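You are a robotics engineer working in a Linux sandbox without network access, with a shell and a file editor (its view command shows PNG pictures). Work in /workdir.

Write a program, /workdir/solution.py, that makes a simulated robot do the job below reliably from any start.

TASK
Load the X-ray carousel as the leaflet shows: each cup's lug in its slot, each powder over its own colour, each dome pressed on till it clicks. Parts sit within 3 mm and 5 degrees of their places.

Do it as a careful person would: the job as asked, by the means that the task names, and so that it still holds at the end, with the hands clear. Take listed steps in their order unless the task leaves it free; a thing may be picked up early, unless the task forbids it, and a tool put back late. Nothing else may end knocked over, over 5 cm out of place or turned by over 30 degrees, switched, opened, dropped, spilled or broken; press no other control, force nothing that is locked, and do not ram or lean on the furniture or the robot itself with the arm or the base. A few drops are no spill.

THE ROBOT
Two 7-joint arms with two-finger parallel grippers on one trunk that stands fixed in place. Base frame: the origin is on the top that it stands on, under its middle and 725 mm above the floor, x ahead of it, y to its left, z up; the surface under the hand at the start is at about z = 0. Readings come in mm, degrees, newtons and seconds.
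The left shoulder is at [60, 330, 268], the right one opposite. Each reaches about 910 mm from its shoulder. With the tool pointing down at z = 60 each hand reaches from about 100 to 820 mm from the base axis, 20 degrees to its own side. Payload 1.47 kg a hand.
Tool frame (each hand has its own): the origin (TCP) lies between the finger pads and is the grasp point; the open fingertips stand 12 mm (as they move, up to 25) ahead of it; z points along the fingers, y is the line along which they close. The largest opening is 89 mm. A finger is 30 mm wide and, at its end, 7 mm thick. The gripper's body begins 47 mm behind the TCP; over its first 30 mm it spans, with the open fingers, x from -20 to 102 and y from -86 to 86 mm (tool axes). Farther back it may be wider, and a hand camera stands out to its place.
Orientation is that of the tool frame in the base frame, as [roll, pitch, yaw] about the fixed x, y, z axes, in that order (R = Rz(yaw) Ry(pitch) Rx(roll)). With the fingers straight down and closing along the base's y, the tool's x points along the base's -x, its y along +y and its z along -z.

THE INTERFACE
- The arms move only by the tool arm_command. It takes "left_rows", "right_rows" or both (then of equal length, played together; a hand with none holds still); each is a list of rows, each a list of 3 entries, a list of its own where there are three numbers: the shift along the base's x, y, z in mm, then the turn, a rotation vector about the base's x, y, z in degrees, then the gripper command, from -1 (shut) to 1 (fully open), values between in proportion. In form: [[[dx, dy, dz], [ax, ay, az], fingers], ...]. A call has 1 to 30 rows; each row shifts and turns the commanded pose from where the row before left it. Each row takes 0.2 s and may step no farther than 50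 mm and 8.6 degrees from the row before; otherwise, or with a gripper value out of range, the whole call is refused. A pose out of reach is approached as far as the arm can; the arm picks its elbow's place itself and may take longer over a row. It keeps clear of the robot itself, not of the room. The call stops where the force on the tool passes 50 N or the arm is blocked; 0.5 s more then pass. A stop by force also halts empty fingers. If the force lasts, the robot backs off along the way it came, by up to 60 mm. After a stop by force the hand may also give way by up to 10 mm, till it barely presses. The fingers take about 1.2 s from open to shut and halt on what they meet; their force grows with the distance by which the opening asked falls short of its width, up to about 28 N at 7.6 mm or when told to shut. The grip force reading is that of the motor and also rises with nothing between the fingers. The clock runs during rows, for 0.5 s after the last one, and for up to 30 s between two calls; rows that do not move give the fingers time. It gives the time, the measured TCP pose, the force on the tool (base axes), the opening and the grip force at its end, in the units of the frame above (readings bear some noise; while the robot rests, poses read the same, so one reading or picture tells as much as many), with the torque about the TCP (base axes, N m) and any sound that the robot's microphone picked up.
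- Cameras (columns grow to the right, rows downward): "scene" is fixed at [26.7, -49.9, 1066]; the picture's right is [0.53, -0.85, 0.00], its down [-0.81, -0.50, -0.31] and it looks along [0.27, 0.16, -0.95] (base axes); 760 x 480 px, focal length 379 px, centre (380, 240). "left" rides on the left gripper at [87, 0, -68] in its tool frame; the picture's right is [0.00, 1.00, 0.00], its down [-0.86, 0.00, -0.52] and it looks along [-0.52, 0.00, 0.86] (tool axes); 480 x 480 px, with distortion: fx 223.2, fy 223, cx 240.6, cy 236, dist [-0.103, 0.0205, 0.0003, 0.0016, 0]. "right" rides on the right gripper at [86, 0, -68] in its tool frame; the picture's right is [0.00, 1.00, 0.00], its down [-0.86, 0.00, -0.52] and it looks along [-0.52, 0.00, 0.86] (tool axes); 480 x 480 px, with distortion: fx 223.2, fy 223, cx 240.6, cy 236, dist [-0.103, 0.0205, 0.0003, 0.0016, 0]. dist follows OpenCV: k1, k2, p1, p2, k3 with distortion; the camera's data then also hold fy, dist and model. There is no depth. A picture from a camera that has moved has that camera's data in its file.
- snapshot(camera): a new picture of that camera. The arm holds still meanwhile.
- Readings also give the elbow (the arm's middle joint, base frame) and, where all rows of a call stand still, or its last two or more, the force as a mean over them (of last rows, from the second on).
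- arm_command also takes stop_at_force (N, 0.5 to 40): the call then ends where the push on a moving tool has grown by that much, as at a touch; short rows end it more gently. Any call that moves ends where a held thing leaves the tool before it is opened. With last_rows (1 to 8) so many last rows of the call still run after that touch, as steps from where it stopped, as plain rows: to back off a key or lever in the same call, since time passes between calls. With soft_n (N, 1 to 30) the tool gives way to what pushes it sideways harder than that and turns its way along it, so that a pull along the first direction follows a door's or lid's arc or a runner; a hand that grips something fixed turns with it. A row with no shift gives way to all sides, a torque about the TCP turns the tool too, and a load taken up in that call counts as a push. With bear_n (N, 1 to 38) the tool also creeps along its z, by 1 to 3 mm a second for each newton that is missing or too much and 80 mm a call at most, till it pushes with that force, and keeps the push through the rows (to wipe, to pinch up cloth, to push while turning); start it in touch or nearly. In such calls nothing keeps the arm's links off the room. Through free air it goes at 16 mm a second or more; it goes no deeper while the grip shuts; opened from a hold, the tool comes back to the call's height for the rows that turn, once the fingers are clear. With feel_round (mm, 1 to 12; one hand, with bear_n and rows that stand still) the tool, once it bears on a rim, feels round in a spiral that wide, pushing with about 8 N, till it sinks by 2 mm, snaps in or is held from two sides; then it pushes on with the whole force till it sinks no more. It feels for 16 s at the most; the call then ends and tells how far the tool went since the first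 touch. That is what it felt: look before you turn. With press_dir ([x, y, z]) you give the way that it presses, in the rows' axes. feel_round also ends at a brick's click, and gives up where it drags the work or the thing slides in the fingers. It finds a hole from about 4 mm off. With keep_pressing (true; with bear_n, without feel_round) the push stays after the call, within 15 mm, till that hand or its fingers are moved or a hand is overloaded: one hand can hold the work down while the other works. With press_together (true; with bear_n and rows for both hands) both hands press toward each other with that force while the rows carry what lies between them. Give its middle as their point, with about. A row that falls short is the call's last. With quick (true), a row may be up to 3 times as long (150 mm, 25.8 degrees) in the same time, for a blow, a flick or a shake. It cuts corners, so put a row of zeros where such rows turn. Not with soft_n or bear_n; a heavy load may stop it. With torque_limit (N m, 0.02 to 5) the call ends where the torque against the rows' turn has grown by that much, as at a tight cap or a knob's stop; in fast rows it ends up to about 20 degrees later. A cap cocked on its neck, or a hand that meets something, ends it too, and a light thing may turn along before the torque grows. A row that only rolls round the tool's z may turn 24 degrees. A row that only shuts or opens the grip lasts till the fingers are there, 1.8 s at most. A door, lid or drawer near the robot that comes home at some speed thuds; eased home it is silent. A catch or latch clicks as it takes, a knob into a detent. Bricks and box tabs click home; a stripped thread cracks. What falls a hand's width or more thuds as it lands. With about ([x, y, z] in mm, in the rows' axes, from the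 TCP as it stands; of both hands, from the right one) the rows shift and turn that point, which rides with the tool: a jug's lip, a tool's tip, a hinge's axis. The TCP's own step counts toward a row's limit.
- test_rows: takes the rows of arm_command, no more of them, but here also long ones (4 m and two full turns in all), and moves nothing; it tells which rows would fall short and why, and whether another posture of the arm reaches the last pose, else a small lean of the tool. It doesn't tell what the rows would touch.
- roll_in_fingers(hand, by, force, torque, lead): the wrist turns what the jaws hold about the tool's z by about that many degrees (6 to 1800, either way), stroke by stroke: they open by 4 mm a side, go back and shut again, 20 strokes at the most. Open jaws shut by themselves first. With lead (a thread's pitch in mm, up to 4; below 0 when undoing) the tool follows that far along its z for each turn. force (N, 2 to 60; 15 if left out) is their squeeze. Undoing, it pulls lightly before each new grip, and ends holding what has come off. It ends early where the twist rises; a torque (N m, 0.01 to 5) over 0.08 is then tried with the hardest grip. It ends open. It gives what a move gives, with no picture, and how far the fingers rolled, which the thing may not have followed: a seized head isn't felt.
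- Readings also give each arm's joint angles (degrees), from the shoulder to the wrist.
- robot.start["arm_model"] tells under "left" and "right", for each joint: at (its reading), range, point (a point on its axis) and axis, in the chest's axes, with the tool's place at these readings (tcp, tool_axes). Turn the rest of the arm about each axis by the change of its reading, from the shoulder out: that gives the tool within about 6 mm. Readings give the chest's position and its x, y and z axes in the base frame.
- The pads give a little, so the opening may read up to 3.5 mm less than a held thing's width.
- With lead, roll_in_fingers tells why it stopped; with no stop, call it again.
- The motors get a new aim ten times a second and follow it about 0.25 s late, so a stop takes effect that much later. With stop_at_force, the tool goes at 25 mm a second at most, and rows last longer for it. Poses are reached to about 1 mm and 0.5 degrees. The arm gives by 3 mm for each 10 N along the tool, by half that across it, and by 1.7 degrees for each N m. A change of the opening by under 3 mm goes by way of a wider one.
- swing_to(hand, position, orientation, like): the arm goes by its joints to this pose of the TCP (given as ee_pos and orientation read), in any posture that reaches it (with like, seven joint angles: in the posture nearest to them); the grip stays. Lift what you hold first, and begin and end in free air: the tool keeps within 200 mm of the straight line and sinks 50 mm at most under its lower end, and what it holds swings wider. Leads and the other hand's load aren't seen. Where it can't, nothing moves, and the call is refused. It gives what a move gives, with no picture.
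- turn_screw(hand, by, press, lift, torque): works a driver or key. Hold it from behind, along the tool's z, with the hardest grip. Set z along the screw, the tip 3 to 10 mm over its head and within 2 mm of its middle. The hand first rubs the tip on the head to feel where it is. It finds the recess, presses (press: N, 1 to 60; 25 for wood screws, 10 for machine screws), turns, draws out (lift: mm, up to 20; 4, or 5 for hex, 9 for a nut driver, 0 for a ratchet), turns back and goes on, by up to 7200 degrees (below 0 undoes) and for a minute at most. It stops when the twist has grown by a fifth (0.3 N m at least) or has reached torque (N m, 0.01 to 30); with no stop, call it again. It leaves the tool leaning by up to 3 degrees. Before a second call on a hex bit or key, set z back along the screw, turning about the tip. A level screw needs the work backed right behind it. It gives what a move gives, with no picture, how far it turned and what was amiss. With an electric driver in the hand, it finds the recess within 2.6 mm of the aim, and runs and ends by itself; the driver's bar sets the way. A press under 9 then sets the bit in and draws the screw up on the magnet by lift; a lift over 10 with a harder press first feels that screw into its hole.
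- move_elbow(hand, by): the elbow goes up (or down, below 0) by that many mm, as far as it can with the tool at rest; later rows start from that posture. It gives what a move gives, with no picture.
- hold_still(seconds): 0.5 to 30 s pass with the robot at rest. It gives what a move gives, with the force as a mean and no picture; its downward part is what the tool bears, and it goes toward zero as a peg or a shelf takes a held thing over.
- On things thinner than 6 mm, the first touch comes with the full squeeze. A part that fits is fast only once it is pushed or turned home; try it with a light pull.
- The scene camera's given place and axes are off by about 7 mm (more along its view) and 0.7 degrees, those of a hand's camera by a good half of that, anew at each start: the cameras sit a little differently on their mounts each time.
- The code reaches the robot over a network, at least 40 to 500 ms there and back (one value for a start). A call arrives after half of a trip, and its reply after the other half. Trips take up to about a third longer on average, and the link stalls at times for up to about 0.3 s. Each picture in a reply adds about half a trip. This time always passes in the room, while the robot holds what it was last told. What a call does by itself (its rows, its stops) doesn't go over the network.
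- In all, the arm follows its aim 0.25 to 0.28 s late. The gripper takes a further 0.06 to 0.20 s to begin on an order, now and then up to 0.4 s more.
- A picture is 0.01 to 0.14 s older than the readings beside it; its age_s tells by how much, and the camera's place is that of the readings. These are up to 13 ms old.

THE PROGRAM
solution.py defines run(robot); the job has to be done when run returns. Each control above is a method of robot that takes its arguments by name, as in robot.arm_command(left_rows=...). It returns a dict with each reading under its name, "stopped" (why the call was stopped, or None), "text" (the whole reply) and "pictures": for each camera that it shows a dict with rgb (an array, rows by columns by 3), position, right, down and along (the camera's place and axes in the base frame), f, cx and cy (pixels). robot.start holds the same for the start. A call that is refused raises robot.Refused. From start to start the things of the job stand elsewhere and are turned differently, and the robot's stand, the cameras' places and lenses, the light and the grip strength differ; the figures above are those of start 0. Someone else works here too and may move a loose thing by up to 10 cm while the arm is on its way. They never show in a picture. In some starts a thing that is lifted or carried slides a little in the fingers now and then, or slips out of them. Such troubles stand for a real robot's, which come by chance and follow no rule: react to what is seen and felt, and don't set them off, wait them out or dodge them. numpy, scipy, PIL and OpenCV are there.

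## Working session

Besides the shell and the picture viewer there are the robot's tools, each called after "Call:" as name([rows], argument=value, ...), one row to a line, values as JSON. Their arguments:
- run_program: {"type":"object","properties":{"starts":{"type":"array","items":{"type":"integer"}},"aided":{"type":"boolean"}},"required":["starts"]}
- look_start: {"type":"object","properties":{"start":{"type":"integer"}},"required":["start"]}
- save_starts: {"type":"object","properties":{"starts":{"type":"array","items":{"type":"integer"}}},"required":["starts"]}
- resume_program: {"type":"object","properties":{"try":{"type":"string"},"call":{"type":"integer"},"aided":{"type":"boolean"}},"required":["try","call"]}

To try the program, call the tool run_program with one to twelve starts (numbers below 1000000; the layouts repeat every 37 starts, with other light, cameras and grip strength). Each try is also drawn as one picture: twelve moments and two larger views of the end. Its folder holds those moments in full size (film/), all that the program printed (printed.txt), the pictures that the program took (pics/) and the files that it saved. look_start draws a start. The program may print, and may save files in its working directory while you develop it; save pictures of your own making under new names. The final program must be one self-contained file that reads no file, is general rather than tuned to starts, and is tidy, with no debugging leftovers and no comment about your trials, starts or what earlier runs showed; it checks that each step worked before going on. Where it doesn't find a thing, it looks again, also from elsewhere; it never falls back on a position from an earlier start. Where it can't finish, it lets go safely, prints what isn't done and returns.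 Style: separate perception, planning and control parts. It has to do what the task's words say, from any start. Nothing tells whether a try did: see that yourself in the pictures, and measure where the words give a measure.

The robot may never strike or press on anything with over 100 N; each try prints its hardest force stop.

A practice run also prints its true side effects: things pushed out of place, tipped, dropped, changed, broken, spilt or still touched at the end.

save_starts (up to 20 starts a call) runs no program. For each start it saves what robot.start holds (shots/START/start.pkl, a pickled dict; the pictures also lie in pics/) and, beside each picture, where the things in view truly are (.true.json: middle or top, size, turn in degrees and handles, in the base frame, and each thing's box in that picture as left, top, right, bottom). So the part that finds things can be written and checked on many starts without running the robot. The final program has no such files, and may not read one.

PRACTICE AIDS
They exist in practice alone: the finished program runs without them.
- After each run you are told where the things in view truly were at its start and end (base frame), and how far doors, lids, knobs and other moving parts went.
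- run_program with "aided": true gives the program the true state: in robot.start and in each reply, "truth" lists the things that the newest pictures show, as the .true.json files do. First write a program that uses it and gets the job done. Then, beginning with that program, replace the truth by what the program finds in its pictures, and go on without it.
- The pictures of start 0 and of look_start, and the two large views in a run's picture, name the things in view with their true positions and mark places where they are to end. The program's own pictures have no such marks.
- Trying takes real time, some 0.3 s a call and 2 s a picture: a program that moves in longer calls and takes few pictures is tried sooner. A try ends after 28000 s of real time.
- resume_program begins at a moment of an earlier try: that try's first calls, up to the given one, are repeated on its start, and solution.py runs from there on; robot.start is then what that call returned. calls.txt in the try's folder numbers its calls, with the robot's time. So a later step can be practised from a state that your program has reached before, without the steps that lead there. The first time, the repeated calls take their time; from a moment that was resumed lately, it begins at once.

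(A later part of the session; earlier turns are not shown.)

Call:
run_program(starts=[404,405,407,408,409,410,411,412,413,414,415,416], aided=true)

```text
start 404: the program ran to its end; ended at 458 s after 274 calls; force stops 0; side effects: none; picture: runs/043_start404/film.png
truly, at the start (base frame, mm): sample carousel middle [241.0, 122.0, 19.0], turned 4.0 degrees; sample cup middle [431.0, 229.0, 11.0], turned 165.0 degrees; blue powder sample middle [340.0, -146.0, 7.0], turned -148.0 degrees; sample cup middle [197.0, 407.0, 11.0], turned 93.0 degrees; red powder sample middle [104.0, -48.0, 7.0], turned 4.0 degrees; sample cup middle [283.0, 428.0, 11.0], turned -141.0 degrees; green powder sample middle [178.0, -192.0, 7.0], turned -98.0 degrees; sample cup middle [260.0, 280.0, 11.0], turned 32.0 degrees; yellow powder sample middle [377.0, 167.0, 7.0], turned 77.0 degrees; sample dome middle [360.0, 331.0, 12.0], turned 138.0 degrees; sample dome middle [97.0, 449.0, 12.0], turned 36.0 degrees; sample dome middle [407.0, -16.0, 12.0], turned 10.0 degrees; sample dome middle [541.0, -259.0, 12.0], turned -43.0 degrees; leaflet middle [601.0, 151.0, 133.0], turned -96.0 degrees
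truly, at the end (base frame, mm): sample carousel middle [241.0, 123.0, 19.0], turned 4.0 degrees; sample cup middle [198.0, 160.0, 23.0], turned 138.0 degrees; blue powder sample middle [201.0, 158.0, 36.0], turned -140.0 degrees; sample cup middle [284.0, 85.0, 23.0], turned -41.0 degrees; red powder sample middle [277.0, 162.0, 36.0], turned 2.0 degrees; sample cup middle [204.0, 80.0, 23.0], turned -131.0 degrees; green powder sample middle [280.0, 88.0, 36.0], turned -90.0 degrees; sample cup middle [279.0, 165.0, 23.0], turned 48.0 degrees; yellow powder sample middle [206.0, 83.0, 36.0], turned 76.0 degrees; sample dome middle [277.0, 162.0, 40.0], turned 135.0 degrees; sample dome middle [201.0, 157.0, 40.0], turned 7.0 degrees; sample dome middle [281.0, 88.0, 40.0], turned 19.0 degrees; sample dome middle [206.0, 83.0, 40.0], turned 15.0 degrees
Setback: stopped in row 5 (left hand): the held thing left the tool.
The carousel is loaded.

start 405: the program ran to its end; ended at 473 s after 268 calls; force stops 0; side effects: none; picture: runs/043_start405/film.png
truly, at the start (base frame, mm): sample carousel middle [205.0, 101.0, 19.0], turned 17.0 degrees; sample cup middle [412.0, 7.0, 11.0], turned -168.0 degrees; blue powder sample middle [331.0, -226.0, 7.0], turned -173.0 degrees; sample cup middle [428.0, 108.0, 11.0], turned -132.0 degrees; red powder sample middle [318.0, -115.0, 7.0], turned 36.0 degrees; sample cup middle [547.0, 347.0, 11.0], turned -163.0 degrees; green powder sample middle [558.0, -333.0, 7.0], turned -147.0 degrees; sample cup middle [323.0, 335.0, 11.0], turned 165.0 degrees; yellow powder sample middle [473.0, -376.0, 7.0], turned -157.0 degrees; sample dome middle [188.0, 294.0, 12.0], turned 137.0 degrees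; sample dome middle [440.0, 416.0, 12.0], turned 93.0 degrees; sample dome middle [232.0, -147.0, 12.0], turned -10.0 degrees; sample dome middle [400.0, -230.0, 12.0], turned -155.0 degrees; leaflet middle [596.0, -71.0, 133.0], turned -90.0 degrees
truly, at the end (base frame, mm): sample carousel middle [205.0, 101.0, 19.0], turned 17.0 degrees; sample cup middle [256.0, 75.0, 23.0], turned -28.0 degrees; blue powder sample middle [158.0, 126.0, 36.0], turned -161.0 degrees; sample cup middle [179.0, 51.0, 23.0], turned -118.0 degrees; red powder sample middle [230.0, 148.0, 36.0], turned 37.0 degrees; sample cup middle [155.0, 127.0, 23.0], turned 153.0 degrees; green powder sample middle [252.0, 76.0, 36.0], turned -85.0 degrees; sample cup middle [232.0, 151.0, 23.0], turned 62.0 degrees; yellow powder sample middle [181.0, 55.0, 36.0], turned -125.0 degrees; sample dome middle [158.0, 126.0, 40.0], turned 129.0 degrees; sample dome middle [230.0, 148.0, 40.0], turned 75.0 degrees; sample dome middle [252.0, 77.0, 40.0], turned 2.0 degrees; sample dome middle [181.0, 55.0, 40.0], turned -144.0 degrees
The carousel is loaded.

start 407: the program ran to its end; ended at 548 s after 349 calls; force stops 0; side effects: none; picture: runs/043_start407/film.png
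truly, at the start (base frame, mm): sample carousel middle [272.0, 173.0, 19.0], turned -142.0 degrees; sample cup middle [133.0, 424.0, 11.0], turned 86.0 degrees; blue powder sample middle [320.0, -86.0, 7.0], turned -103.0 degrees; sample cup middle [358.0, 371.0, 11.0], turned -8.0 degrees; red powder sample middle [454.0, -151.0, 7.0], turned 129.0 degrees; sample cup middle [452.0, 374.0, 11.0], turned 93.0 degrees; green powder sample middle [216.0, -209.0, 7.0], turned 126.0 degrees; sample cup middle [240.0, 402.0, 11.0], turned -17.0 degrees; yellow powder sample middle [265.0, 329.0, 7.0], turned 9.0 degrees; sample dome middle [578.0, 531.0, 12.0], turned 172.0 degrees; sample dome middle [380.0, 588.0, 12.0], turned 174.0 degrees; sample dome middle [170.0, 0.0, 12.0], turned 20.0 degrees; sample dome middle [427.0, 4.0, 12.0], turned 27.0 degrees; leaflet middle [618.0, 120.0, 133.0], turned -94.0 degrees
truly, at the end (base frame, mm): sample carousel middle [185.0, 216.0, 19.0], turned -138.0 degrees; sample cup middle [188.0, 273.0, 23.0], turned 87.0 degrees; blue powder sample middle [237.0, 213.0, 36.0], turned -116.0 degrees; sample cup middle [241.0, 213.0, 23.0], turned -3.0 degrees; red powder sample middle [182.0, 163.0, 36.0], turned 115.0 degrees; sample cup middle [128.0, 219.0, 23.0], turned 177.0 degrees; green powder sample middle [132.0, 218.0, 36.0], turned 84.0 degrees; sample cup middle [182.0, 159.0, 23.0], turned -93.0 degrees; yellow powder sample middle [188.0, 269.0, 36.0], turned 5.0 degrees; sample dome middle [131.0, 219.0, 40.0], turned -19.0 degrees; sample dome middle [188.0, 269.0, 40.0], turned 171.0 degrees; sample dome middle [237.0, 213.0, 40.0], turned 7.0 degrees; sample dome middle [182.0, 163.0, 40.0], turned 25.0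 degrees
Setback: the views of the carousel do not agree.
Setback: stopped in row 5 (left hand): the held thing left the tool.
Setback: the dome no longer sits well in the fingers.
The carousel is loaded.

start 408: the program ran to its end; ended at 537 s after 323 calls; force stops 0; side effects: none; picture: runs/043_start408/film.png
truly, at the start (base frame, mm): sample carousel middle [242.0, 100.0, 19.0], turned 59.0 degrees; sample cup middle [67.0, 223.0, 11.0], turned 35.0 degrees; blue powder sample middle [264.0, -120.0, 7.0], turned 128.0 degrees; sample cup middle [357.0, 344.0, 11.0], turned -125.0 degrees; red powder sample middle [327.0, -189.0, 7.0], turned 123.0 degrees; sample cup middle [439.0, 244.0, 11.0], turned 14.0 degrees; green powder sample middle [95.0, -167.0, 7.0], turned -109.0 degrees; sample cup middle [454.0, 595.0, 11.0], turned 142.0 degrees; yellow powder sample middle [418.0, -49.0, 7.0], turned 162.0 degrees; sample dome middle [485.0, 451.0, 12.0], turned 157.0 degrees; sample dome middle [291.0, 505.0, 12.0], turned -78.0 degrees; sample dome middle [247.0, -253.0, 12.0], turned -113.0 degrees; sample dome middle [549.0, -281.0, 12.0], turned 152.0 degrees; leaflet middle [597.0, 86.0, 133.0], turned -94.0 degrees
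truly, at the end (base frame, mm): sample carousel middle [242.0, 99.0, 19.0], turned 60.0 degrees; sample cup middle [227.0, 154.0, 23.0], turned 106.0 degrees; blue powder sample middle [191.0, 84.0, 36.0], turned 124.0 degrees; sample cup middle [257.0, 45.0, 23.0], turned -75.0 degrees; red powder sample middle [229.0, 151.0, 36.0], turned 112.0 degrees; sample cup middle [297.0, 115.0, 23.0], turned 16.0 degrees; green powder sample middle [294.0, 114.0, 36.0], turned -129.0 degrees; sample cup middle [188.0, 84.0, 23.0], turned -165.0 degrees; yellow powder sample middle [257.0, 49.0, 36.0], turned 145.0 degrees; sample dome middle [294.0, 114.0, 40.0], turned 152.0 degrees; sample dome middle [228.0, 150.0, 40.0], turned -104.0 degrees; sample dome middle [191.0, 85.0, 40.0], turned -128.0 degrees; sample dome middle [256.0, 49.0, 40.0], turned 146.0 degrees
Setback: a yellow powder is not where it was seen.
Setback: stopped in row 9 (left hand): the held thing left the tool.
The carousel is loaded.

start 409: the program ran to its end; ended at 882 s after 439 calls; force stops 0; side effects: none; picture: runs/043_start409/film.png
truly, at the start (base frame, mm): sample carousel middle [304.0, -71.0, 19.0], turned -79.0 degrees; sample cup middle [105.0, -171.0, 11.0], turned 88.0 degrees; blue powder sample middle [361.0, -306.0, 7.0], turned -167.0 degrees; sample cup middle [183.0, 415.0, 11.0], turned -167.0 degrees; red powder sample middle [242.0, -409.0, 7.0], turned -93.0 degrees; sample cup middle [189.0, 297.0, 11.0], turned 166.0 degrees; green powder sample middle [256.0, -338.0, 7.0], turned -25.0 degrees; sample cup middle [230.0, 85.0, 11.0], turned 64.0 degrees; yellow powder sample middle [78.0, -37.0, 7.0], turned -7.0 degrees; sample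 dome middle [338.0, 217.0, 12.0], turned -88.0 degrees; sample dome middle [519.0, 263.0, 12.0], turned 27.0 degrees; sample dome middle [340.0, -388.0, 12.0], turned -163.0 degrees; sample dome middle [245.0, -230.0, 12.0], turned -125.0 degrees; leaflet middle [583.0, -92.0, 133.0], turned -85.0 degrees; box of nitrile gloves middle [650.0, 430.0, 33.0], turned -86.0 degrees
truly, at the end (base frame, mm): sample carousel middle [303.0, -70.0, 19.0], turned -80.0 degrees; sample cup middle [256.0, -38.0, 23.0], turned 145.0 degrees; blue powder sample middle [333.0, -27.0, 36.0], turned -161.0 degrees; sample cup middle [350.0, -102.0, 23.0], turned -35.0 degrees; red powder sample middle [347.0, -100.0, 36.0], turned -78.0 degrees; sample cup middle [271.0, -116.0, 23.0], turned -124.0 degrees; green powder sample middle [273.0, -114.0, 36.0], turned -10.0 degrees; sample cup middle [335.0, -23.0, 23.0], turned 56.0 degrees; yellow powder sample middle [259.0, -40.0, 36.0], turned 28.0 degrees; sample dome middle [333.0, -26.0, 40.0], turned -82.0 degrees; sample dome middle [259.0, -40.0, 40.0], turned 12.0 degrees; sample dome middle [273.0, -113.0, 40.0], turned -153.0 degrees; sample dome middle [347.0, -100.0, 40.0], turned -120.0 degrees; box of nitrile gloves middle [650.0, 430.0, 33.0], turned -86.0 degrees
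Setback: the left hand did not get hold of the cup.
Setback: a cup is not where it was seen.
Setback: a cup is not where it was seen.
Setback: the cup does not go into its place.
Setback: a yellow powder is not where it was seen.
The carousel is loaded.

start 410: the program ran to its end; ended at 524 s after 293 calls; force stops 0; side effects: none; picture: runs/043_start410/film.png
truly, at the start (base frame, mm): sample carousel middle [269.0, -117.0, 19.0], turned -91.0 degrees; sample cup middle [124.0, 19.0, 11.0], turned -93.0 degrees; blue powder sample middle [388.0, -346.0, 7.0], turned 64.0 degrees; sample cup middle [94.0, 111.0, 11.0], turned 107.0 degrees; sample cup middle [225.0, 61.0, 11.0], turned 118.0 degrees; green powder sample middle [299.0, -401.0, 7.0], turned 122.0 degrees; sample cup middle [375.0, 176.0, 11.0], turned 37.0 degrees; yellow powder sample middle [268.0, -546.0, 7.0], turned 17.0 degrees; sample dome middle [455.0, 346.0, 12.0], turned 107.0 degrees; sample dome middle [353.0, 322.0, 12.0], turned 170.0 degrees; sample dome middle [187.0, -293.0, 12.0], turned -101.0 degrees; sample dome middle [467.0, -183.0, 12.0], turned 180.0 degrees; leaflet middle [628.0, -31.0, 133.0], turned -87.0 degrees
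truly, at the end (base frame, mm): sample carousel middle [269.0, -117.0, 19.0], turned -91.0 degrees; sample cup middle [228.0, -157.0, 23.0], turned -136.0 degrees; blue powder sample middle [307.0, -80.0, 36.0], turned 79.0 degrees; sample cup middle [229.0, -76.0, 23.0], turned 134.0 degrees; red powder sample middle [305.0, -155.0, 36.0], turned -6.0 degrees; sample cup middle [310.0, -77.0, 23.0], turned 46.0 degrees; green powder sample middle [230.0, -155.0, 36.0], turned 136.0 degrees; sample cup middle [308.0, -158.0, 23.0], turned -46.0 degrees; yellow powder sample middle [232.0, -79.0, 36.0], turned 31.0 degrees; sample dome middle [307.0, -80.0, 40.0], turned 103.0 degrees; sample dome middle [232.0, -79.0, 40.0], turned 164.0 degrees; sample dome middle [230.0, -155.0, 40.0], turned -96.0 degrees; sample dome middle [305.0, -156.0, 40.0], turned -175.0 degrees
The carousel is loaded.

start 411: the program ran to its end; ended at 595 s after 322 calls; force stops 0; side effects: none; picture: runs/043_start411/film.png
truly, at the start (base frame, mm): sample carousel middle [468.0, -240.0, 19.0], turned -144.0 degrees; sample cup middle [299.0, -160.0, 11.0], turned 6.0 degrees; blue powder sample middle [637.0, -409.0, 7.0], turned 45.0 degrees; sample cup middle [231.0, -203.0, 11.0], turned -54.0 degrees; red powder sample middle [584.0, -431.0, 7.0], turned 46.0 degrees; sample cup middle [116.0, 221.0, 11.0], turned 49.0 degrees; green powder sample middle [360.0, -533.0, 7.0], turned 69.0 degrees; yellow powder sample middle [569.0, -339.0, 7.0], turned -121.0 degrees; sample dome middle [252.0, 20.0, 12.0], turned -17.0 degrees; sample dome middle [235.0, -98.0, 12.0], turned -75.0 degrees; sample dome middle [612.0, -535.0, 12.0], turned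 6.0 degrees; sample dome middle [365.0, -428.0, 12.0], turned 179.0 degrees; leaflet middle [594.0, 0.0, 133.0], turned -44.0 degrees
truly, at the end (base frame, mm): sample carousel middle [467.0, -240.0, 19.0], turned -144.0 degrees; sample cup middle [477.0, -184.0, 23.0], turned 80.0 degrees; blue powder sample middle [520.0, -249.0, 36.0], turned 46.0 degrees; sample cup middle [524.0, -249.0, 23.0], turned -9.0 degrees; red powder sample middle [458.0, -292.0, 36.0], turned 36.0 degrees; sample cup middle [457.0, -296.0, 23.0], turned -99.0 degrees; green powder sample middle [415.0, -232.0, 36.0], turned 69.0 degrees; sample cup middle [411.0, -231.0, 23.0], turned 170.0 degrees; yellow powder sample middle [476.0, -187.0, 36.0], turned -131.0 degrees; sample dome middle [476.0, -187.0, 40.0], turned -16.0 degrees; sample dome middle [415.0, -231.0, 40.0], turned -75.0 degrees; sample dome middle [520.0, -249.0, 40.0], turned 7.0 degrees; sample dome middle [458.0, -293.0, 40.0], turned -171.0 degrees; box of nitrile gloves middle [297.0, 410.0, 33.0], turned -41.0 degrees; leaflet middle [594.0, 0.0, 133.0], turned -44.0 degrees
Setback: a cup is not where it was seen.
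Setback: a cup is not where it was seen.
Setback: the cup does not go into its place.
The carousel is loaded.

start 412: the program ran to its end; ended at 419 s after 258 calls; force stops 0; side effects: none; picture: runs/043_start412/film.png
truly, at the start (base frame, mm): sample carousel middle [346.0, 186.0, 19.0], turned -142.0 degrees; sample cup middle [320.0, 367.0, 11.0], turned -45.0 degrees; blue powder sample middle [286.0, -3.0, 7.0], turned -134.0 degrees; sample cup middle [188.0, 665.0, 11.0], turned 32.0 degrees; red powder sample middle [375.0, 24.0, 7.0], turned -1.0 degrees; green powder sample middle [148.0, -104.0, 7.0], turned 45.0 degrees; sample cup middle [109.0, 474.0, 11.0], turned -4.0 degrees; yellow powder sample middle [379.0, -157.0, 7.0], turned 5.0 degrees; sample dome middle [352.0, 463.0, 12.0], turned -3.0 degrees; sample dome middle [363.0, 638.0, 12.0], turned 70.0 degrees; sample dome middle [455.0, -4.0, 12.0], turned -32.0 degrees; sample dome middle [266.0, -160.0, 12.0], turned 173.0 degrees; leaflet middle [628.0, 144.0, 133.0], turned -96.0 degrees; box of nitrile gloves middle [700.0, 680.0, 33.0], turned -86.0 degrees
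truly, at the end (base frame, mm): sample carousel middle [346.0, 186.0, 19.0], turned -141.0 degrees; sample cup middle [401.0, 180.0, 23.0], turned -5.0 degrees; blue powder sample middle [398.0, 180.0, 36.0], turned -130.0 degrees; sample cup middle [351.0, 242.0, 23.0], turned 85.0 degrees; red powder sample middle [340.0, 134.0, 36.0], turned 2.0 degrees; sample cup middle [289.0, 193.0, 23.0], turned 175.0 degrees; green powder sample middle [292.0, 192.0, 36.0], turned 50.0 degrees; sample cup middle [339.0, 130.0, 23.0], turned -97.0 degrees; yellow powder sample middle [351.0, 238.0, 36.0], turned 18.0 degrees; sample dome middle [351.0, 238.0, 40.0], turned 0.0 degrees; sample dome middle [398.0, 180.0, 40.0], turned 73.0 degrees; sample dome middle [340.0, 134.0, 40.0], turned -39.0 degrees; sample dome middle [293.0, 192.0, 40.0], turned 177.0 degrees
Setback: a cup is not where it was seen.
Setback: a cup is not where it was seen.
The carousel is loaded.

start 413: the program ran to its end; ended at 560 s after 335 calls; force stops 0; side effects: none; picture: runs/043_start413/film.png
truly, at the start (base frame, mm): sample carousel middle [338.0, 237.0, 19.0], turned -102.0 degrees; sample cup middle [305.0, 442.0, 11.0], turned -4.0 degrees; blue powder sample middle [161.0, 326.0, 7.0], turned 89.0 degrees; sample cup middle [503.0, 475.0, 11.0], turned -58.0 degrees; red powder sample middle [97.0, -16.0, 7.0], turned -162.0 degrees; sample cup middle [394.0, 396.0, 11.0], turned -24.0 degrees; green powder sample middle [147.0, 169.0, 7.0], turned 65.0 degrees; sample cup middle [280.0, 545.0, 11.0], turned -103.0 degrees; yellow powder sample middle [336.0, 38.0, 7.0], turned 36.0 degrees; sample dome middle [209.0, 417.0, 12.0], turned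 -58.0 degrees; sample dome middle [338.0, 685.0, 12.0], turned -3.0 degrees; sample dome middle [442.0, -80.0, 12.0], turned -128.0 degrees; sample dome middle [267.0, -145.0, 12.0], turned 179.0 degrees; leaflet middle [591.0, 190.0, 133.0], turned -97.0 degrees
truly, at the end (base frame, mm): sample carousel middle [337.0, 237.0, 19.0], turned -103.0 degrees; sample cup middle [386.0, 267.0, 23.0], turned 31.0 degrees; blue powder sample middle [382.0, 265.0, 36.0], turned 91.0 degrees; sample cup middle [290.0, 207.0, 23.0], turned -149.0 degrees; red powder sample middle [365.0, 192.0, 36.0], turned -170.0 degrees; sample cup middle [368.0, 189.0, 23.0], turned -59.0 degrees; green powder sample middle [293.0, 210.0, 36.0], turned 67.0 degrees; sample cup middle [308.0, 286.0, 23.0], turned 123.0 degrees; yellow powder sample middle [310.0, 282.0, 36.0], turned 12.0 degrees; sample dome middle [310.0, 282.0, 40.0], turned -55.0 degrees; sample dome middle [383.0, 265.0, 40.0], turned -12.0 degrees; sample dome middle [366.0, 192.0, 40.0], turned -137.0 degrees; sample dome middle [293.0, 209.0, 40.0], turned -169.0 degrees
Setback: stopped in row 5 (left hand): the held thing left the tool.
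Setback: stopped in row 5 (left hand): the held thing left the tool.
Setback: stopped in row 5 (left hand): the held thing left the tool.
Setback: the dome no longer sits well in the fingers.
The carousel is loaded.

start 414: the program ran to its end; ended at 498 s after 243 calls; force stops 0; side effects: none; picture: runs/043_start414/film.png
truly, at the start (base frame, mm): sample carousel middle [368.0, -162.0, 19.0], turned -143.0 degrees; sample cup middle [486.0, -306.0, 11.0], turned -135.0 degrees; blue powder sample middle [633.0, -213.0, 7.0], turned 151.0 degrees; sample cup middle [218.0, -250.0, 11.0], turned -14.0 degrees; red powder sample middle [619.0, -395.0, 7.0], turned -79.0 degrees; sample cup middle [251.0, -34.0, 11.0], turned 15.0 degrees; green powder sample middle [223.0, -341.0, 7.0], turned -63.0 degrees; sample cup middle [129.0, -91.0, 11.0], turned 8.0 degrees; yellow powder sample middle [489.0, -572.0, 7.0], turned 127.0 degrees; sample dome middle [37.0, 102.0, 12.0], turned 94.0 degrees; sample dome middle [170.0, -6.0, 12.0], turned 108.0 degrees; sample dome middle [438.0, -385.0, 12.0], turned 84.0 degrees; sample dome middle [676.0, -462.0, 12.0], turned 60.0 degrees; leaflet middle [508.0, 85.0, 133.0], turned -47.0 degrees
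truly, at the end (base frame, mm): sample carousel middle [368.0, -162.0, 19.0], turned -143.0 degrees; sample cup middle [360.0, -218.0, 23.0], turned -98.0 degrees; blue powder sample middle [420.0, -170.0, 36.0], turned 143.0 degrees; sample cup middle [312.0, -154.0, 23.0], turned 172.0 degrees; red powder sample middle [361.0, -215.0, 36.0], turned -88.0 degrees; sample cup middle [376.0, -106.0, 23.0], turned 82.0 degrees; green powder sample middle [316.0, -155.0, 36.0], turned -61.0 degrees; sample cup middle [424.0, -170.0, 23.0], turned -8.0 degrees; yellow powder sample middle [375.0, -109.0, 36.0], turned 128.0 degrees; sample dome middle [375.0, -109.0, 40.0], turned 85.0 degrees; sample dome middle [315.0, -155.0, 40.0], turned 110.0 degrees; sample dome middle [361.0, -215.0, 40.0], turned 96.0 degrees; sample dome middle [420.0, -170.0, 40.0], turned 62.0 degrees; leaflet middle [508.0, 85.0, 133.0], turned -47.0 degrees; box of nitrile gloves middle [297.0, 410.0, 33.0], turned -41.0 degrees
The carousel is loaded.

start 415: the program ran to its end; ended at 447 s after 264 calls; force stops 0; side effects: none; picture: runs/043_start415/film.png
truly, at the start (base frame, mm): sample carousel middle [384.0, -230.0, 19.0], turned 178.0 degrees; sample cup middle [137.0, -130.0, 11.0], turned 44.0 degrees; blue powder sample middle [338.0, -61.0, 7.0], turned 1.0 degrees; sample cup middle [353.0, 176.0, 11.0], turned -65.0 degrees; sample cup middle [357.0, 309.0, 11.0], turned 160.0 degrees; green powder sample middle [199.0, -243.0, 7.0], turned 100.0 degrees; sample cup middle [102.0, 58.0, 11.0], turned -84.0 degrees; yellow powder sample middle [461.0, -368.0, 7.0], turned 8.0 degrees; sample dome middle [408.0, -56.0, 12.0], turned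 -151.0 degrees; sample dome middle [140.0, 169.0, 12.0], turned 92.0 degrees; sample dome middle [324.0, -404.0, 12.0], turned -144.0 degrees; sample dome middle [438.0, -507.0, 12.0], turned -69.0 degrees; leaflet middle [600.0, -115.0, 133.0], turned -88.0 degrees
truly, at the end (base frame, mm): sample carousel middle [384.0, -229.0, 19.0], turned 179.0 degrees; sample cup middle [424.0, -271.0, 23.0], turned -46.0 degrees; blue powder sample middle [421.0, -268.0, 36.0], turned 6.0 degrees; sample cup middle [425.0, -190.0, 23.0], turned 45.0 degrees; red powder sample middle [345.0, -266.0, 36.0], turned 87.0 degrees; sample cup middle [345.0, -188.0, 23.0], turned 135.0 degrees; green powder sample middle [347.0, -190.0, 36.0], turned 105.0 degrees; sample cup middle [343.0, -269.0, 23.0], turned -136.0 degrees; yellow powder sample middle [422.0, -192.0, 36.0], turned 22.0 degrees; sample dome middle [422.0, -193.0, 40.0], turned -147.0 degrees; sample dome middle [348.0, -190.0, 40.0], turned 117.0 degrees; sample dome middle [345.0, -266.0, 40.0], turned -131.0 degrees; sample dome middle [421.0, -268.0, 40.0], turned -64.0 degrees
The carousel is loaded.

start 416: the program ran to its end; ended at 489 s after 309 calls; force stops 0; side effects: none; picture: runs/043_start416/film.png
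truly, at the start (base frame, mm): sample carousel middle [285.0, -201.0, 19.0], turned 130.0 degrees; sample cup middle [436.0, -108.0, 11.0], turned 122.0 degrees; blue powder sample middle [450.0, -250.0, 7.0], turned 90.0 degrees; sample cup middle [270.0, 44.0, 11.0], turned -39.0 degrees; red powder sample middle [715.0, -493.0, 7.0], turned 7.0 degrees; sample cup middle [46.0, -217.0, 11.0], turned 179.0 degrees; green powder sample middle [584.0, -487.0, 7.0], turned 76.0 degrees; yellow powder sample middle [449.0, -548.0, 7.0], turned -52.0 degrees; sample dome middle [154.0, 121.0, 12.0], turned -52.0 degrees; sample dome middle [103.0, 217.0, 12.0], turned 159.0 degrees; sample dome middle [331.0, -403.0, 12.0], turned 161.0 degrees; sample dome middle [518.0, -340.0, 12.0], turned -122.0 degrees; leaflet middle [616.0, -27.0, 133.0], turned -46.0 degrees
truly, at the end (base frame, mm): sample carousel middle [285.0, -201.0, 19.0], turned 130.0 degrees; sample cup middle [290.0, -145.0, 23.0], turned 84.0 degrees; blue powder sample middle [280.0, -253.0, 36.0], turned 85.0 degrees; sample cup middle [341.0, -206.0, 23.0], turned -5.0 degrees; red powder sample middle [233.0, -196.0, 36.0], turned 14.0 degrees; sample cup middle [229.0, -196.0, 23.0], turned 175.0 degrees; green powder sample middle [289.0, -148.0, 36.0], turned 81.0 degrees; sample cup middle [280.0, -257.0, 23.0], turned -96.0 degrees; yellow powder sample middle [338.0, -206.0, 36.0], turned -56.0 degrees; sample dome middle [290.0, -148.0, 40.0], turned -47.0 degrees; sample dome middle [233.0, -196.0, 40.0], turned -154.0 degrees; sample dome middle [280.0, -253.0, 40.0], turned 166.0 degrees; sample dome middle [338.0, -206.0, 40.0], turned -126.0 degrees; leaflet middle [616.0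, -27.0, 133.0], turned -46.0 degrees
Setback: stopped in row 9 (left hand): the held thing left the tool.
The carousel is loaded.
```

```bash
cd /workdir; ls; ls dev; cat dev/mk.sh; wc -l src/*.py; ls -d */ | head -50
```

```text
__pycache__
dev
m.png
m2.png
m3.png
pics
runs
shots
solution.py
src
src_v1
src_v2
src_v3
src_v4
src_v5
src_v6
src_v7
start0
M3.npy
M5.npy
a.txt
b.txt
calR.npy
chk.py
cu.py
cv0.py
dr.py
drop.py
e1.py
e2.py
e3.py
e4.py
e5.py
e6.py
ed.py
exp1.py
final_v1.py
final_v2.py
final_v3.py
g1.py
g2.py
g3.py
g4.py
g5.py
g6.py
g7.py
glance.py
h1.py
h2.py
h3.py
h4.py
h5.py
held.pkl
hooks.py
hover.pkl
ins.py
k1.py
k10.py
k11.py
k12.py
k13.py
k14.py
k15.py
k16.py
k17.py
k18.py
k19.py
k2.py
k20.py
k3.py
k4.py
k5.py
k6.py
k7.py
k8.py
k9.py
ld.py
lint.py
mk.sh
noclick.py
p1.py
p2.py
p3.py
p4.py
p5.py
p6.py
probe.py
q1.py
q10.py
q2.py
q3.py
q4.py
q5.py
q6.py
q7.py
q8.py
q9.py
r1.py
r2.py
r3.py
r4.py
sheet.py
short.py
sl.py
sol_built.py
st.sh
sv.py
t1.py
t10.py
t11.py
t12.py
t13.py
t2.py
t2b.py
t3.py
t4.py
t4b.py
t5.py
t5a.py
t6.py
t7.py
t8.py
t9.py
tip.py
tr.py
u1.py
u2.py
v.sh
x.py
x2.py
xlib.py
#!/bin/bash
cd /workdir; cat src/[1-8]_*.py > solution.py; [ "$1" = final ] || cat dev/hooks.py $1 >> solution.py; python3 -m py_compile solution.py; wc -l solution.py
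python3 dev/lint.py
   246 src/1_geometry.py
   377 src/2_view.py
   258 src/3_find.py
   274 src/4_watch.py
   242 src/5_plan.py
   213 src/6_choose.py
   125 src/7_control.py
   446 src/8_job.py
  2181 total
__pycache__/
dev/
pics/
runs/
shots/
src/
src_v1/
src_v2/
src_v3/
src_v4/
src_v5/
src_v6/
src_v7/
start0/
```

```bash
cd /workdir; cat src/8_job.py
```

```text
# ======================================================================================
# The job
# ======================================================================================

MAX_ROUNDS = 30         # of picking up, for each kind of part
MAX_SEARCHES = 20       # looks in a row that bring no part to light


class Job:
    """Loads the carousel part by part, checking each step and taking stock after a setback."""

    def __init__(self, robot):
        self.robot, self.world, self.arms = robot, World(), Arms(robot)
        self.cameras = Cameras(robot, self.arms, self.world)
        self.rng = np.random.default_rng(0)
        self.hand = None                    # the hand at work; the other is parked
        self.parked = set()
        self.held, self.grip = None, None   # the part in that hand, and its pose in the tool's frame
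        self.lost = None                    # a part that has to be looked for where it last was

    # ---- Getting about ----

    def travel(self, goals, then=lambda goal: goal):
        """Take the hand to the first goal that has a free way and from which the arm can go on to then(goal)."""
        hand, arms = self.hand, self.arms
        load = (self.held.shape, self.grip) if self.held else ()
        space = Space(self.world, arms, hand, hand_spheres(arms[hand].gap, *load))
        for index in spread_out(len(goals), self.rng):
            path = plan_path(space, arms[hand], goals[index], self.rng, laden=bool(load))
            if path is not None and arms.can_follow(hand, [*path, then(goals[index])]):
                self.parked.discard(hand)
                near_wall = space.elbow_room(path).min() < 80       # where the elbow must not stray far
                for stretch in np.array_split(path, 1 + near_wall * len(path) // 8):
                    arms.follow(hand, stretch)
                    arms.raise_elbow(hand)
                return index
        raise Setback(f"the {hand} hand has no free way")

    def lift(self):
        """Draw the hand back along its axis until it, and what it holds, is over all that stands around."""
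        hand, tool = self.hand, self.arms.aims[self.hand]
        wanted = carry_height(self.held.shape) - origin(tool @ self.grip)[2] if self.held else 105 - origin(tool)[2]
        if wanted > 2:
            self.arms.go_straight(hand, from_polar(hand, to_polar(hand, backed_off(tool, wanted / -tool[2, 2]))), 20)

    def park(self):
        if self.hand not in self.parked:
            self.travel(plan_parking(self.world, self.arms, self.hand))
            if self.arms.twisted(self.hand) and not self.held:
                self.arms.untwist(self.hand)
            self.parked.add(self.hand)

    def take_turn(self, hand):
        """Give the bench to this hand."""
        self.hand = OTHER[hand]
        self.park()
        self.hand = hand
        if self.arms.twisted(hand):
            self.park()

    # ---- Looking ----

    def look(self, camera=None):
        self.cameras.note(self.cameras.view(camera or self.hand))

    def survey(self):
        """Find the leaflet, which tells how the bench lies, and then all else that shows."""
        pictures = self.robot.start["pictures"]
        for _ in range(4):
            views = [self.cameras.view(camera, pictures.get(camera)) for camera in (*HANDS, "scene")]
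            self.world.leaflet, pictures = find_leaflet(views), {}
            if self.world.leaflet is not None:
                for view in views:
                    hide_leaflet(view, self.world.leaflet)
                    self.cameras.note(view)
                return
            for hand in HANDS:
                self.arms.go_straight(hand, plan_glance(hand, self.arms.aims[hand]), 20)
        raise Setback("the leaflet is not to be seen")

    def search(self):
        """Look once more, from where most of the doubtful bench shows."""
        views = {hand: self.cameras.blank_view(hand) for hand in HANDS}
        options = plan_search(self.world, self.arms, views, self.hand, self.rng)
        if options:
            self.take_turn(options[0][0])
            self.travel([tool for hand, tool in options if hand == self.hand])
            self.look()
        self.look("scene")

    def inspect(self, place):
        """Three views from different sides of the point that place() gives."""
        hand, arms = self.hand, self.arms
        arms.set_opening(hand, FULL_GAP)
        first_side = np.copysign(1, to_polar(hand, arms[hand].tool)[3])
        views = []
        for side, height in zip(first_side * np.array([1, 0, -1]), (130, 90, 110)):
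            self.travel(plan_inspection(self.world, arms, hand, self.cameras.blank_view(hand), place(), side, height))
            views.append(self.cameras.view(hand))
            self.cameras.note(views[-1])
        return views

    def calibrate(self):
        """Find how the hand's camera sits, from three views of the carousel."""
        if self.hand not in self.cameras.calibrated:
            if not self.cameras.calibrate(self.hand, self.inspect(lambda: origin(self.world.carousel))):
                self.look("scene")
                raise Setback("the views of the carousel do not agree")

    def examine(self, part):
        """Look closely at a part that seems out of reach, and at the leaflet, which may be what is in the way."""
        part.examined = True
        self.take_turn(min(HANDS, key=lambda hand: abs(length(origin(part.pose) - SHOULDER[hand]) - 480)))
        self.calibrate()
        self.cameras.note_leaflet(self.inspect(lambda: origin(part.pose)))

    def follow_trace(self, part):
        """See how a fallen powder stands where its colour last showed on the bench; tells whether it is there."""
        world = self.world
        views = [without_carousel(view, world) for view in self.inspect(lambda: world.traces[part.colour])]
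        pose, found = find_fallen(views, part.colour, world.traces.pop(part.colour), 26)
        if found:
            world.parts = [other for other in world.parts if length(origin(other.pose) - origin(pose)) > 30]
            world.regain(part, pose)
        return found

    def seek_lost(self, needed=0.4):
        """Look closely for a lost part that may have tipped over, or lie on the carousel or on another part."""
        part, world = self.lost, self.world
        self.calibrate()
        if not (part.colour in world.traces and self.follow_trace(part)):
            centre = origin(world.carousel)
            if length((origin(part.pose) - centre)[:2]) > 220:
                centre = origin(part.pose) * [1, 1, 0]
            pose, score = find_lying(self.inspect(lambda: centre), world, part, centre, 115)
            if score > (0.25 if part.shape is DOME else needed):    # glass shows faint edges
                world.regain(part, pose)
        self.lost = None

    # ---- Picking up ----

    def wanted(self, shape):
        return [part for part in self.world.parts
                if part.shape is shape and self.world.stations_for(shape, part.colour)]

    def hover(self, part, anew):
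        """Go to stand over the part, ready for the best grasp that the hand can reach; gives that grasp.

        Anew, grasps come first that show the part from another side.
        """
        grasps = plan_grasps(self.world, self.arms, [self.hand], part.shape, [part])
        yaw = yaw_of(self.arms[self.hand].tool)
        grasps.sort(key=lambda grasp: anew and abs(wrap(yaw_of(grasp.tool) - yaw)) < 50)
        return grasps[self.travel([backed_off(grasp.tool, HOVER) for grasp in grasps],
                                  lambda goal: backed_off(goal, -HOVER))]

    def reach_for(self, hand, part):
        """Bring the hand over the part and look closely; gives the grasp to take."""
        self.take_turn(hand)
        self.calibrate()
        self.arms.openings[hand] = opening_for(part.shape)
        measured, misses = not part.standing, 0
        for count in range(6):
            if part not in self.world.parts:
                raise Setback(f"a {part} is not where it was seen")
            grasp = self.hover(part, anew=count > 0 and not measured)
            if measured:
                return grasp
            before = part.pose
            self.look()
            lug_wanted = part.shape is CUP and grasp.station and not part.lug_seen and count < 3
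            measured = part.pose is not before and part.error < 2 and not lug_wanted
            misses += part.pose is before
            if misses == 3 and part in self.world.parts:
                self.world.strike(part)
        raise Setback(f"a {part} cannot be measured")

    def pick(self, grasp):
        """Grip the part, and measure how it sits in the fingers."""
        hand, part, arms = self.hand, grasp.part, self.arms
        arms.go_straight(hand, backed_off(grasp.tool, 30), 25)
        arms.go_straight(hand, grasp.tool, 5, stop_at_force=6)
        arms.set_opening(hand, 0)
        if not (arms.holds(hand, part.shape) if part.standing else 10 < arms[hand].gap < 2 * part.shape.radius + 4):
            raise Setback(f"the {hand} hand did not get hold of the {part}")
        tool = arms[hand].tool
        grip = grasp.footing if part.tipped else np.linalg.inv(tool) @ part.pose
        grip[1, 3] = 0
        if part.standing:
            arms.clicked = False
            view = self.cameras.view(hand)
            pose = measure_held(view, part, tool @ grip, unit(tool[:3, 0] * [1, 1, 0]), (-12, 12))
            if pose is None:
                raise Setback(f"what the {hand} hand holds does not look like a {part}")
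            grip = np.linalg.inv(tool) @ pose
            part.lug_seen = part.shape is CUP and lug_score(view, pose) > LUG_SCORE
        self.world.parts.remove(part)
        self.world.traces.pop(part.colour, None)
        self.held, self.grip = part, grip

    # ---- Carrying and setting down ----

    def carry(self, plan):
        """Carry the part over the best of the planned places; gives that one."""
        self.lift()
        tools = plan()
        if not tools:
            raise Setback(f"there is no room to put the {self.held} down")
        height = carry_height(self.held.shape) - origin(tools[0] @ self.grip)[2]
        return tools[self.travel([raised(tool, height) for tool in tools], lambda goal: raised(goal, -height))]

    def check_grip(self, view):
        """Take note if the held part has slid, and mask it in the view; tells whether it still sits well."""
        tool, part = self.arms[self.hand].tool, self.held
        pose = measure_held(view, part, tool @ self.grip, UP, (-9, 9))
        if pose is None:
            hide_part(view, part.shape, tool @ self.grip, 8)
            return False
        rise = (origin(pose) - origin(tool @ self.grip))[2]
        self.grip = np.linalg.inv(tool) @ (pose if abs(rise) > SEATED else raised(pose, -rise))
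        hide_part(view, part.shape, tool @ self.grip, 2)
        return rise < SEATED and self.arms.holds(self.hand, part.shape)

    def let_go(self):
        self.arms.set_opening(self.hand, opening_for(self.held.shape) - 4)
        self.held = None
        self.lift()

    def rest(self):
        """Stand the held part on open bench."""
        def plan():
            return plan_resting(self.world, self.arms, self.hand, part.shape, self.grip)

        part = self.held
        self.carry(plan)
        view = self.cameras.view(self.hand)
        self.check_grip(view)
        self.cameras.note(view)
        self.arms.touch_down(self.hand, raised(self.carry(plan), -2), slow=12)
        pose = self.arms[self.hand].tool @ self.grip
        part.pose, part.error = upright(origin(pose) * [1, 1, 0], yaw_of(pose)), 5.0
        part.relays += 1
        self.world.parts.append(part)
        self.let_go()

    def sight_carousel(self):
        """Measure the held part and the carousel in one picture; tells whether enough of the carousel shows."""
        view = self.cameras.view(self.hand)
        if not self.check_grip(view):
            raise Setback(f"the {self.held} no longer sits well in the fingers")
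        return self.cameras.note_carousel(view)

    def seat(self, station):
        """Put the held part in its place at a station, and press it on if it is a dome."""
        def plan():
            return plan_seating(world, self.arms, self.hand, station, part.shape, self.grip)

        part, world = self.held, self.world
        for attempt in range(3):
            self.carry(plan)
            expected = world.seat(station, part.shape)
            if not self.sight_carousel():
                self.cameras.note_carousel(self.cameras.view("scene"))
                self.travel(plan_overview(world, self.arms, self.hand, self.cameras.mounts[self.hand]))
                if not self.sight_carousel():
                    raise Setback("the carousel is not where it was")
                self.carry(plan)
            elif length(origin(world.seat(station, part.shape)) - origin(expected)) > 8:
                continue
            if self.insert(station, attempt):
                self.leave(station)
                return
        self.cameras.calibrated.discard(self.hand)
        self.lost = Part(part.shape, world.seat(station, part.shape), part.colour)
        raise Setback(f"the {part} does not go into its place")

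    def insert(self, station, attempt):
        """Lower the part into its place, a little to one side or the other if it meets the rim."""
        def on_rim():
            return SEATED <= arms.height_over(hand, goal) <= entry and arms.holds(hand, shape) and not arms.clicked

        hand, shape, arms = self.hand, self.held.shape, self.arms
        seat = self.world.seat(station, shape)
        if shape is not CUP:
            seat = upright(origin(seat), yaw_of(arms[hand].tool @ self.grip))
        goal, entry = seat @ np.linalg.inv(self.grip), shape.depth + 3
        for count, aim in enumerate(plan_feeling(goal, attempt)):
            if count:
                arms.go_straight(hand, raised(aim, entry), 10)
            arms.touch_down(hand, aim, slow=entry)
            if shape is CUP and on_rim():
                arms.wiggle(hand, origin(seat))
            if not on_rim():
                break
        else:
            if attempt == 2:
                arms.bear_down(hand, 8, 3, feel_round=3)
        if not arms.holds(hand, shape):
            raise Setback(f"the {self.held} slipped")
        height = arms.height_over(hand, goal)
        if shape is DOME and height < 3.6 and not arms.press_home(hand, self.grip):
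            arms.set_opening(hand, opening_for(DOME) - 4)       # lifting it now might take the cup along
            raise Setback("the dome does not click")
        return arms.clicked if shape is DOME else abs(height) < SEATED

    def leave(self, station):
        """Let go of a part that is home, and see that it stays so."""
        part, world = self.held, self.world
        self.let_go()
        view = self.cameras.view(self.hand)
        world.loaded[station] += 1
        self.cameras.note(view)
        part.pose = world.seat(station, part.shape)
        if not (self.arms.clicked or shows_part(view, part)):
            world.loaded[station] -= 1
            self.lost = part
            raise Setback(f"the {part} did not stay in its place")

    # ---- The whole ----

    def recover(self):
        """After a setback: set down what is held, or look for it if it fell, and get the hand clear."""
        hand, arms, world = self.hand, self.arms, self.world
        if self.held and arms.holds_something(hand) and not arms.clicked:
            self.rest()
        elif self.held:
            self.held.pose = arms[hand].tool @ self.grip
            self.held, self.lost = None, self.held
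            world.suspect(origin(self.lost.pose))
        for part in [part for part in world.parts if not part.standing]:
            world.parts.remove(part)
            self.lost = part
        if arms.openings[hand] == 0:
            arms.set_opening(hand, max(arms[hand].gap + 10, opening_for(POWDER)))
        self.lift()
        arms.set_opening(hand, FULL_GAP)
        known = list(world.parts)
        self.look()
        if any(part not in known and str(part) == str(self.lost) and part.score > 0.6 and not part.colour
               for part in world.parts):
            self.lost = None
        if self.lost:
            self.take_turn(hand)
            self.seek_lost()

    def choose(self, shape):
        """The best grasp of a part of this kind, after as many looks as it takes; None if there is none.

        The more often a part has been sought in vain, the more looks for a better one come before the next attempt.
        """
        world = self.world
        for count in range(MAX_SEARCHES):
            hands = sorted(HANDS, key=lambda hand: hand != self.hand)
            wanted = self.wanted(shape) if world.carousel is not None else []
            grasps = wanted and plan_grasps(world, self.arms, hands, shape, wanted)
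            if grasps and count + 1 >= grasps[0].part.failures.total() + 6 * world.refutations(grasps[0].part):
                return grasps[0]
            unexamined = [part for part in wanted if not (part.examined or world.refutations(part))]
            colours = world.stations_for(shape) if shape is POWDER else [""]
            traced = [colour for colour in colours if colour in world.traces]
            if count % 2 and unexamined:
                self.examine(max(unexamined, key=lambda part: part.score))
            elif count % 6 in ((0, 2, 4) if traced else (4,)) and world.carousel is not None:
                self.lost = Part(shape, world.carousel, str(self.rng.choice(traced or colours)))
                self.seek_lost(needed=0.3)
            else:
                self.search()
        return None

    @contextmanager
    def working_at(self, tool):
        """Remember a pose at which a step fails, so that it is done another way if that happens again."""
        try:
            yield
        except Setback:
            self.world.mishaps.append((self.hand, tool))
            raise

    def load(self, hand, part):
        """Take a part to its place, or nearer to it."""
        part.failures[hand] += 1
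        grasp = self.reach_for(hand, part)
        with self.working_at(grasp.tool):
            self.pick(grasp)
        part.failures.clear()
        if station := self.world.station_capped_by(part):
            self.arms.press_home(self.hand, self.grip)
            self.leave(station)
        elif grasp.station and (part.lug_seen or part.shape is not CUP):
            with self.working_at(grasp.seating):
                self.seat(grasp.station)
        else:
            self.rest()
            if grasp.footing is not None:
                self.world.traces[part.colour] = origin(part.pose)
                self.follow_trace(part)

    def load_all(self, shape):
        troubled = False
        for _ in range(MAX_ROUNDS):
            try:
                if troubled:
                    self.recover()
                    troubled = False
                grasp = self.world.stations_for(shape) and self.choose(shape)
                if not grasp:
                    return
                self.load(grasp.hand, grasp.part)
            except (Setback, self.robot.Refused) as setback:
                print(f"Setback: {setback}.")
                troubled = True

    def stand_down(self):
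        """Set down what is still held, right where it is if need be, and get the hand clear."""
        if self.held and self.arms.holds_something(self.hand):
            with suppress(Setback, self.robot.Refused):
                self.rest()
        with suppress(Setback, self.robot.Refused):
            if self.held:
                tool = self.arms.aims[self.hand]
                self.arms.touch_down(self.hand, raised(tool, -origin(tool @ self.grip)[2]), slow=12)
                self.let_go()
            if self.hand:
                self.park()


def spread_out(count, rng):
    """Some of the indices below count: the first ones, and then ever fewer, by chance."""
    return np.flatnonzero(rng.random(count) * np.arange(1, count + 1) < 4)[:18]


def run(robot):
    job = Job(robot)
    try:
        job.survey()
        for shape in STACK:
            job.load_all(shape)
            if job.world.stations_for(shape):
                raise Setback(f"not every {shape.name} could be put in its place")
    except (Setback, robot.Refused) as setback:
        print(f"Stopping: {setback}.")
    finally:
        job.stand_down()
        undone = [f"the {shape.name} at {station}"
                  for station, count in job.world.loaded.items() for shape in STACK[count:]]
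        print(f"Not done: {', '.join(undone)}." if undone else "The carousel is loaded.")
```

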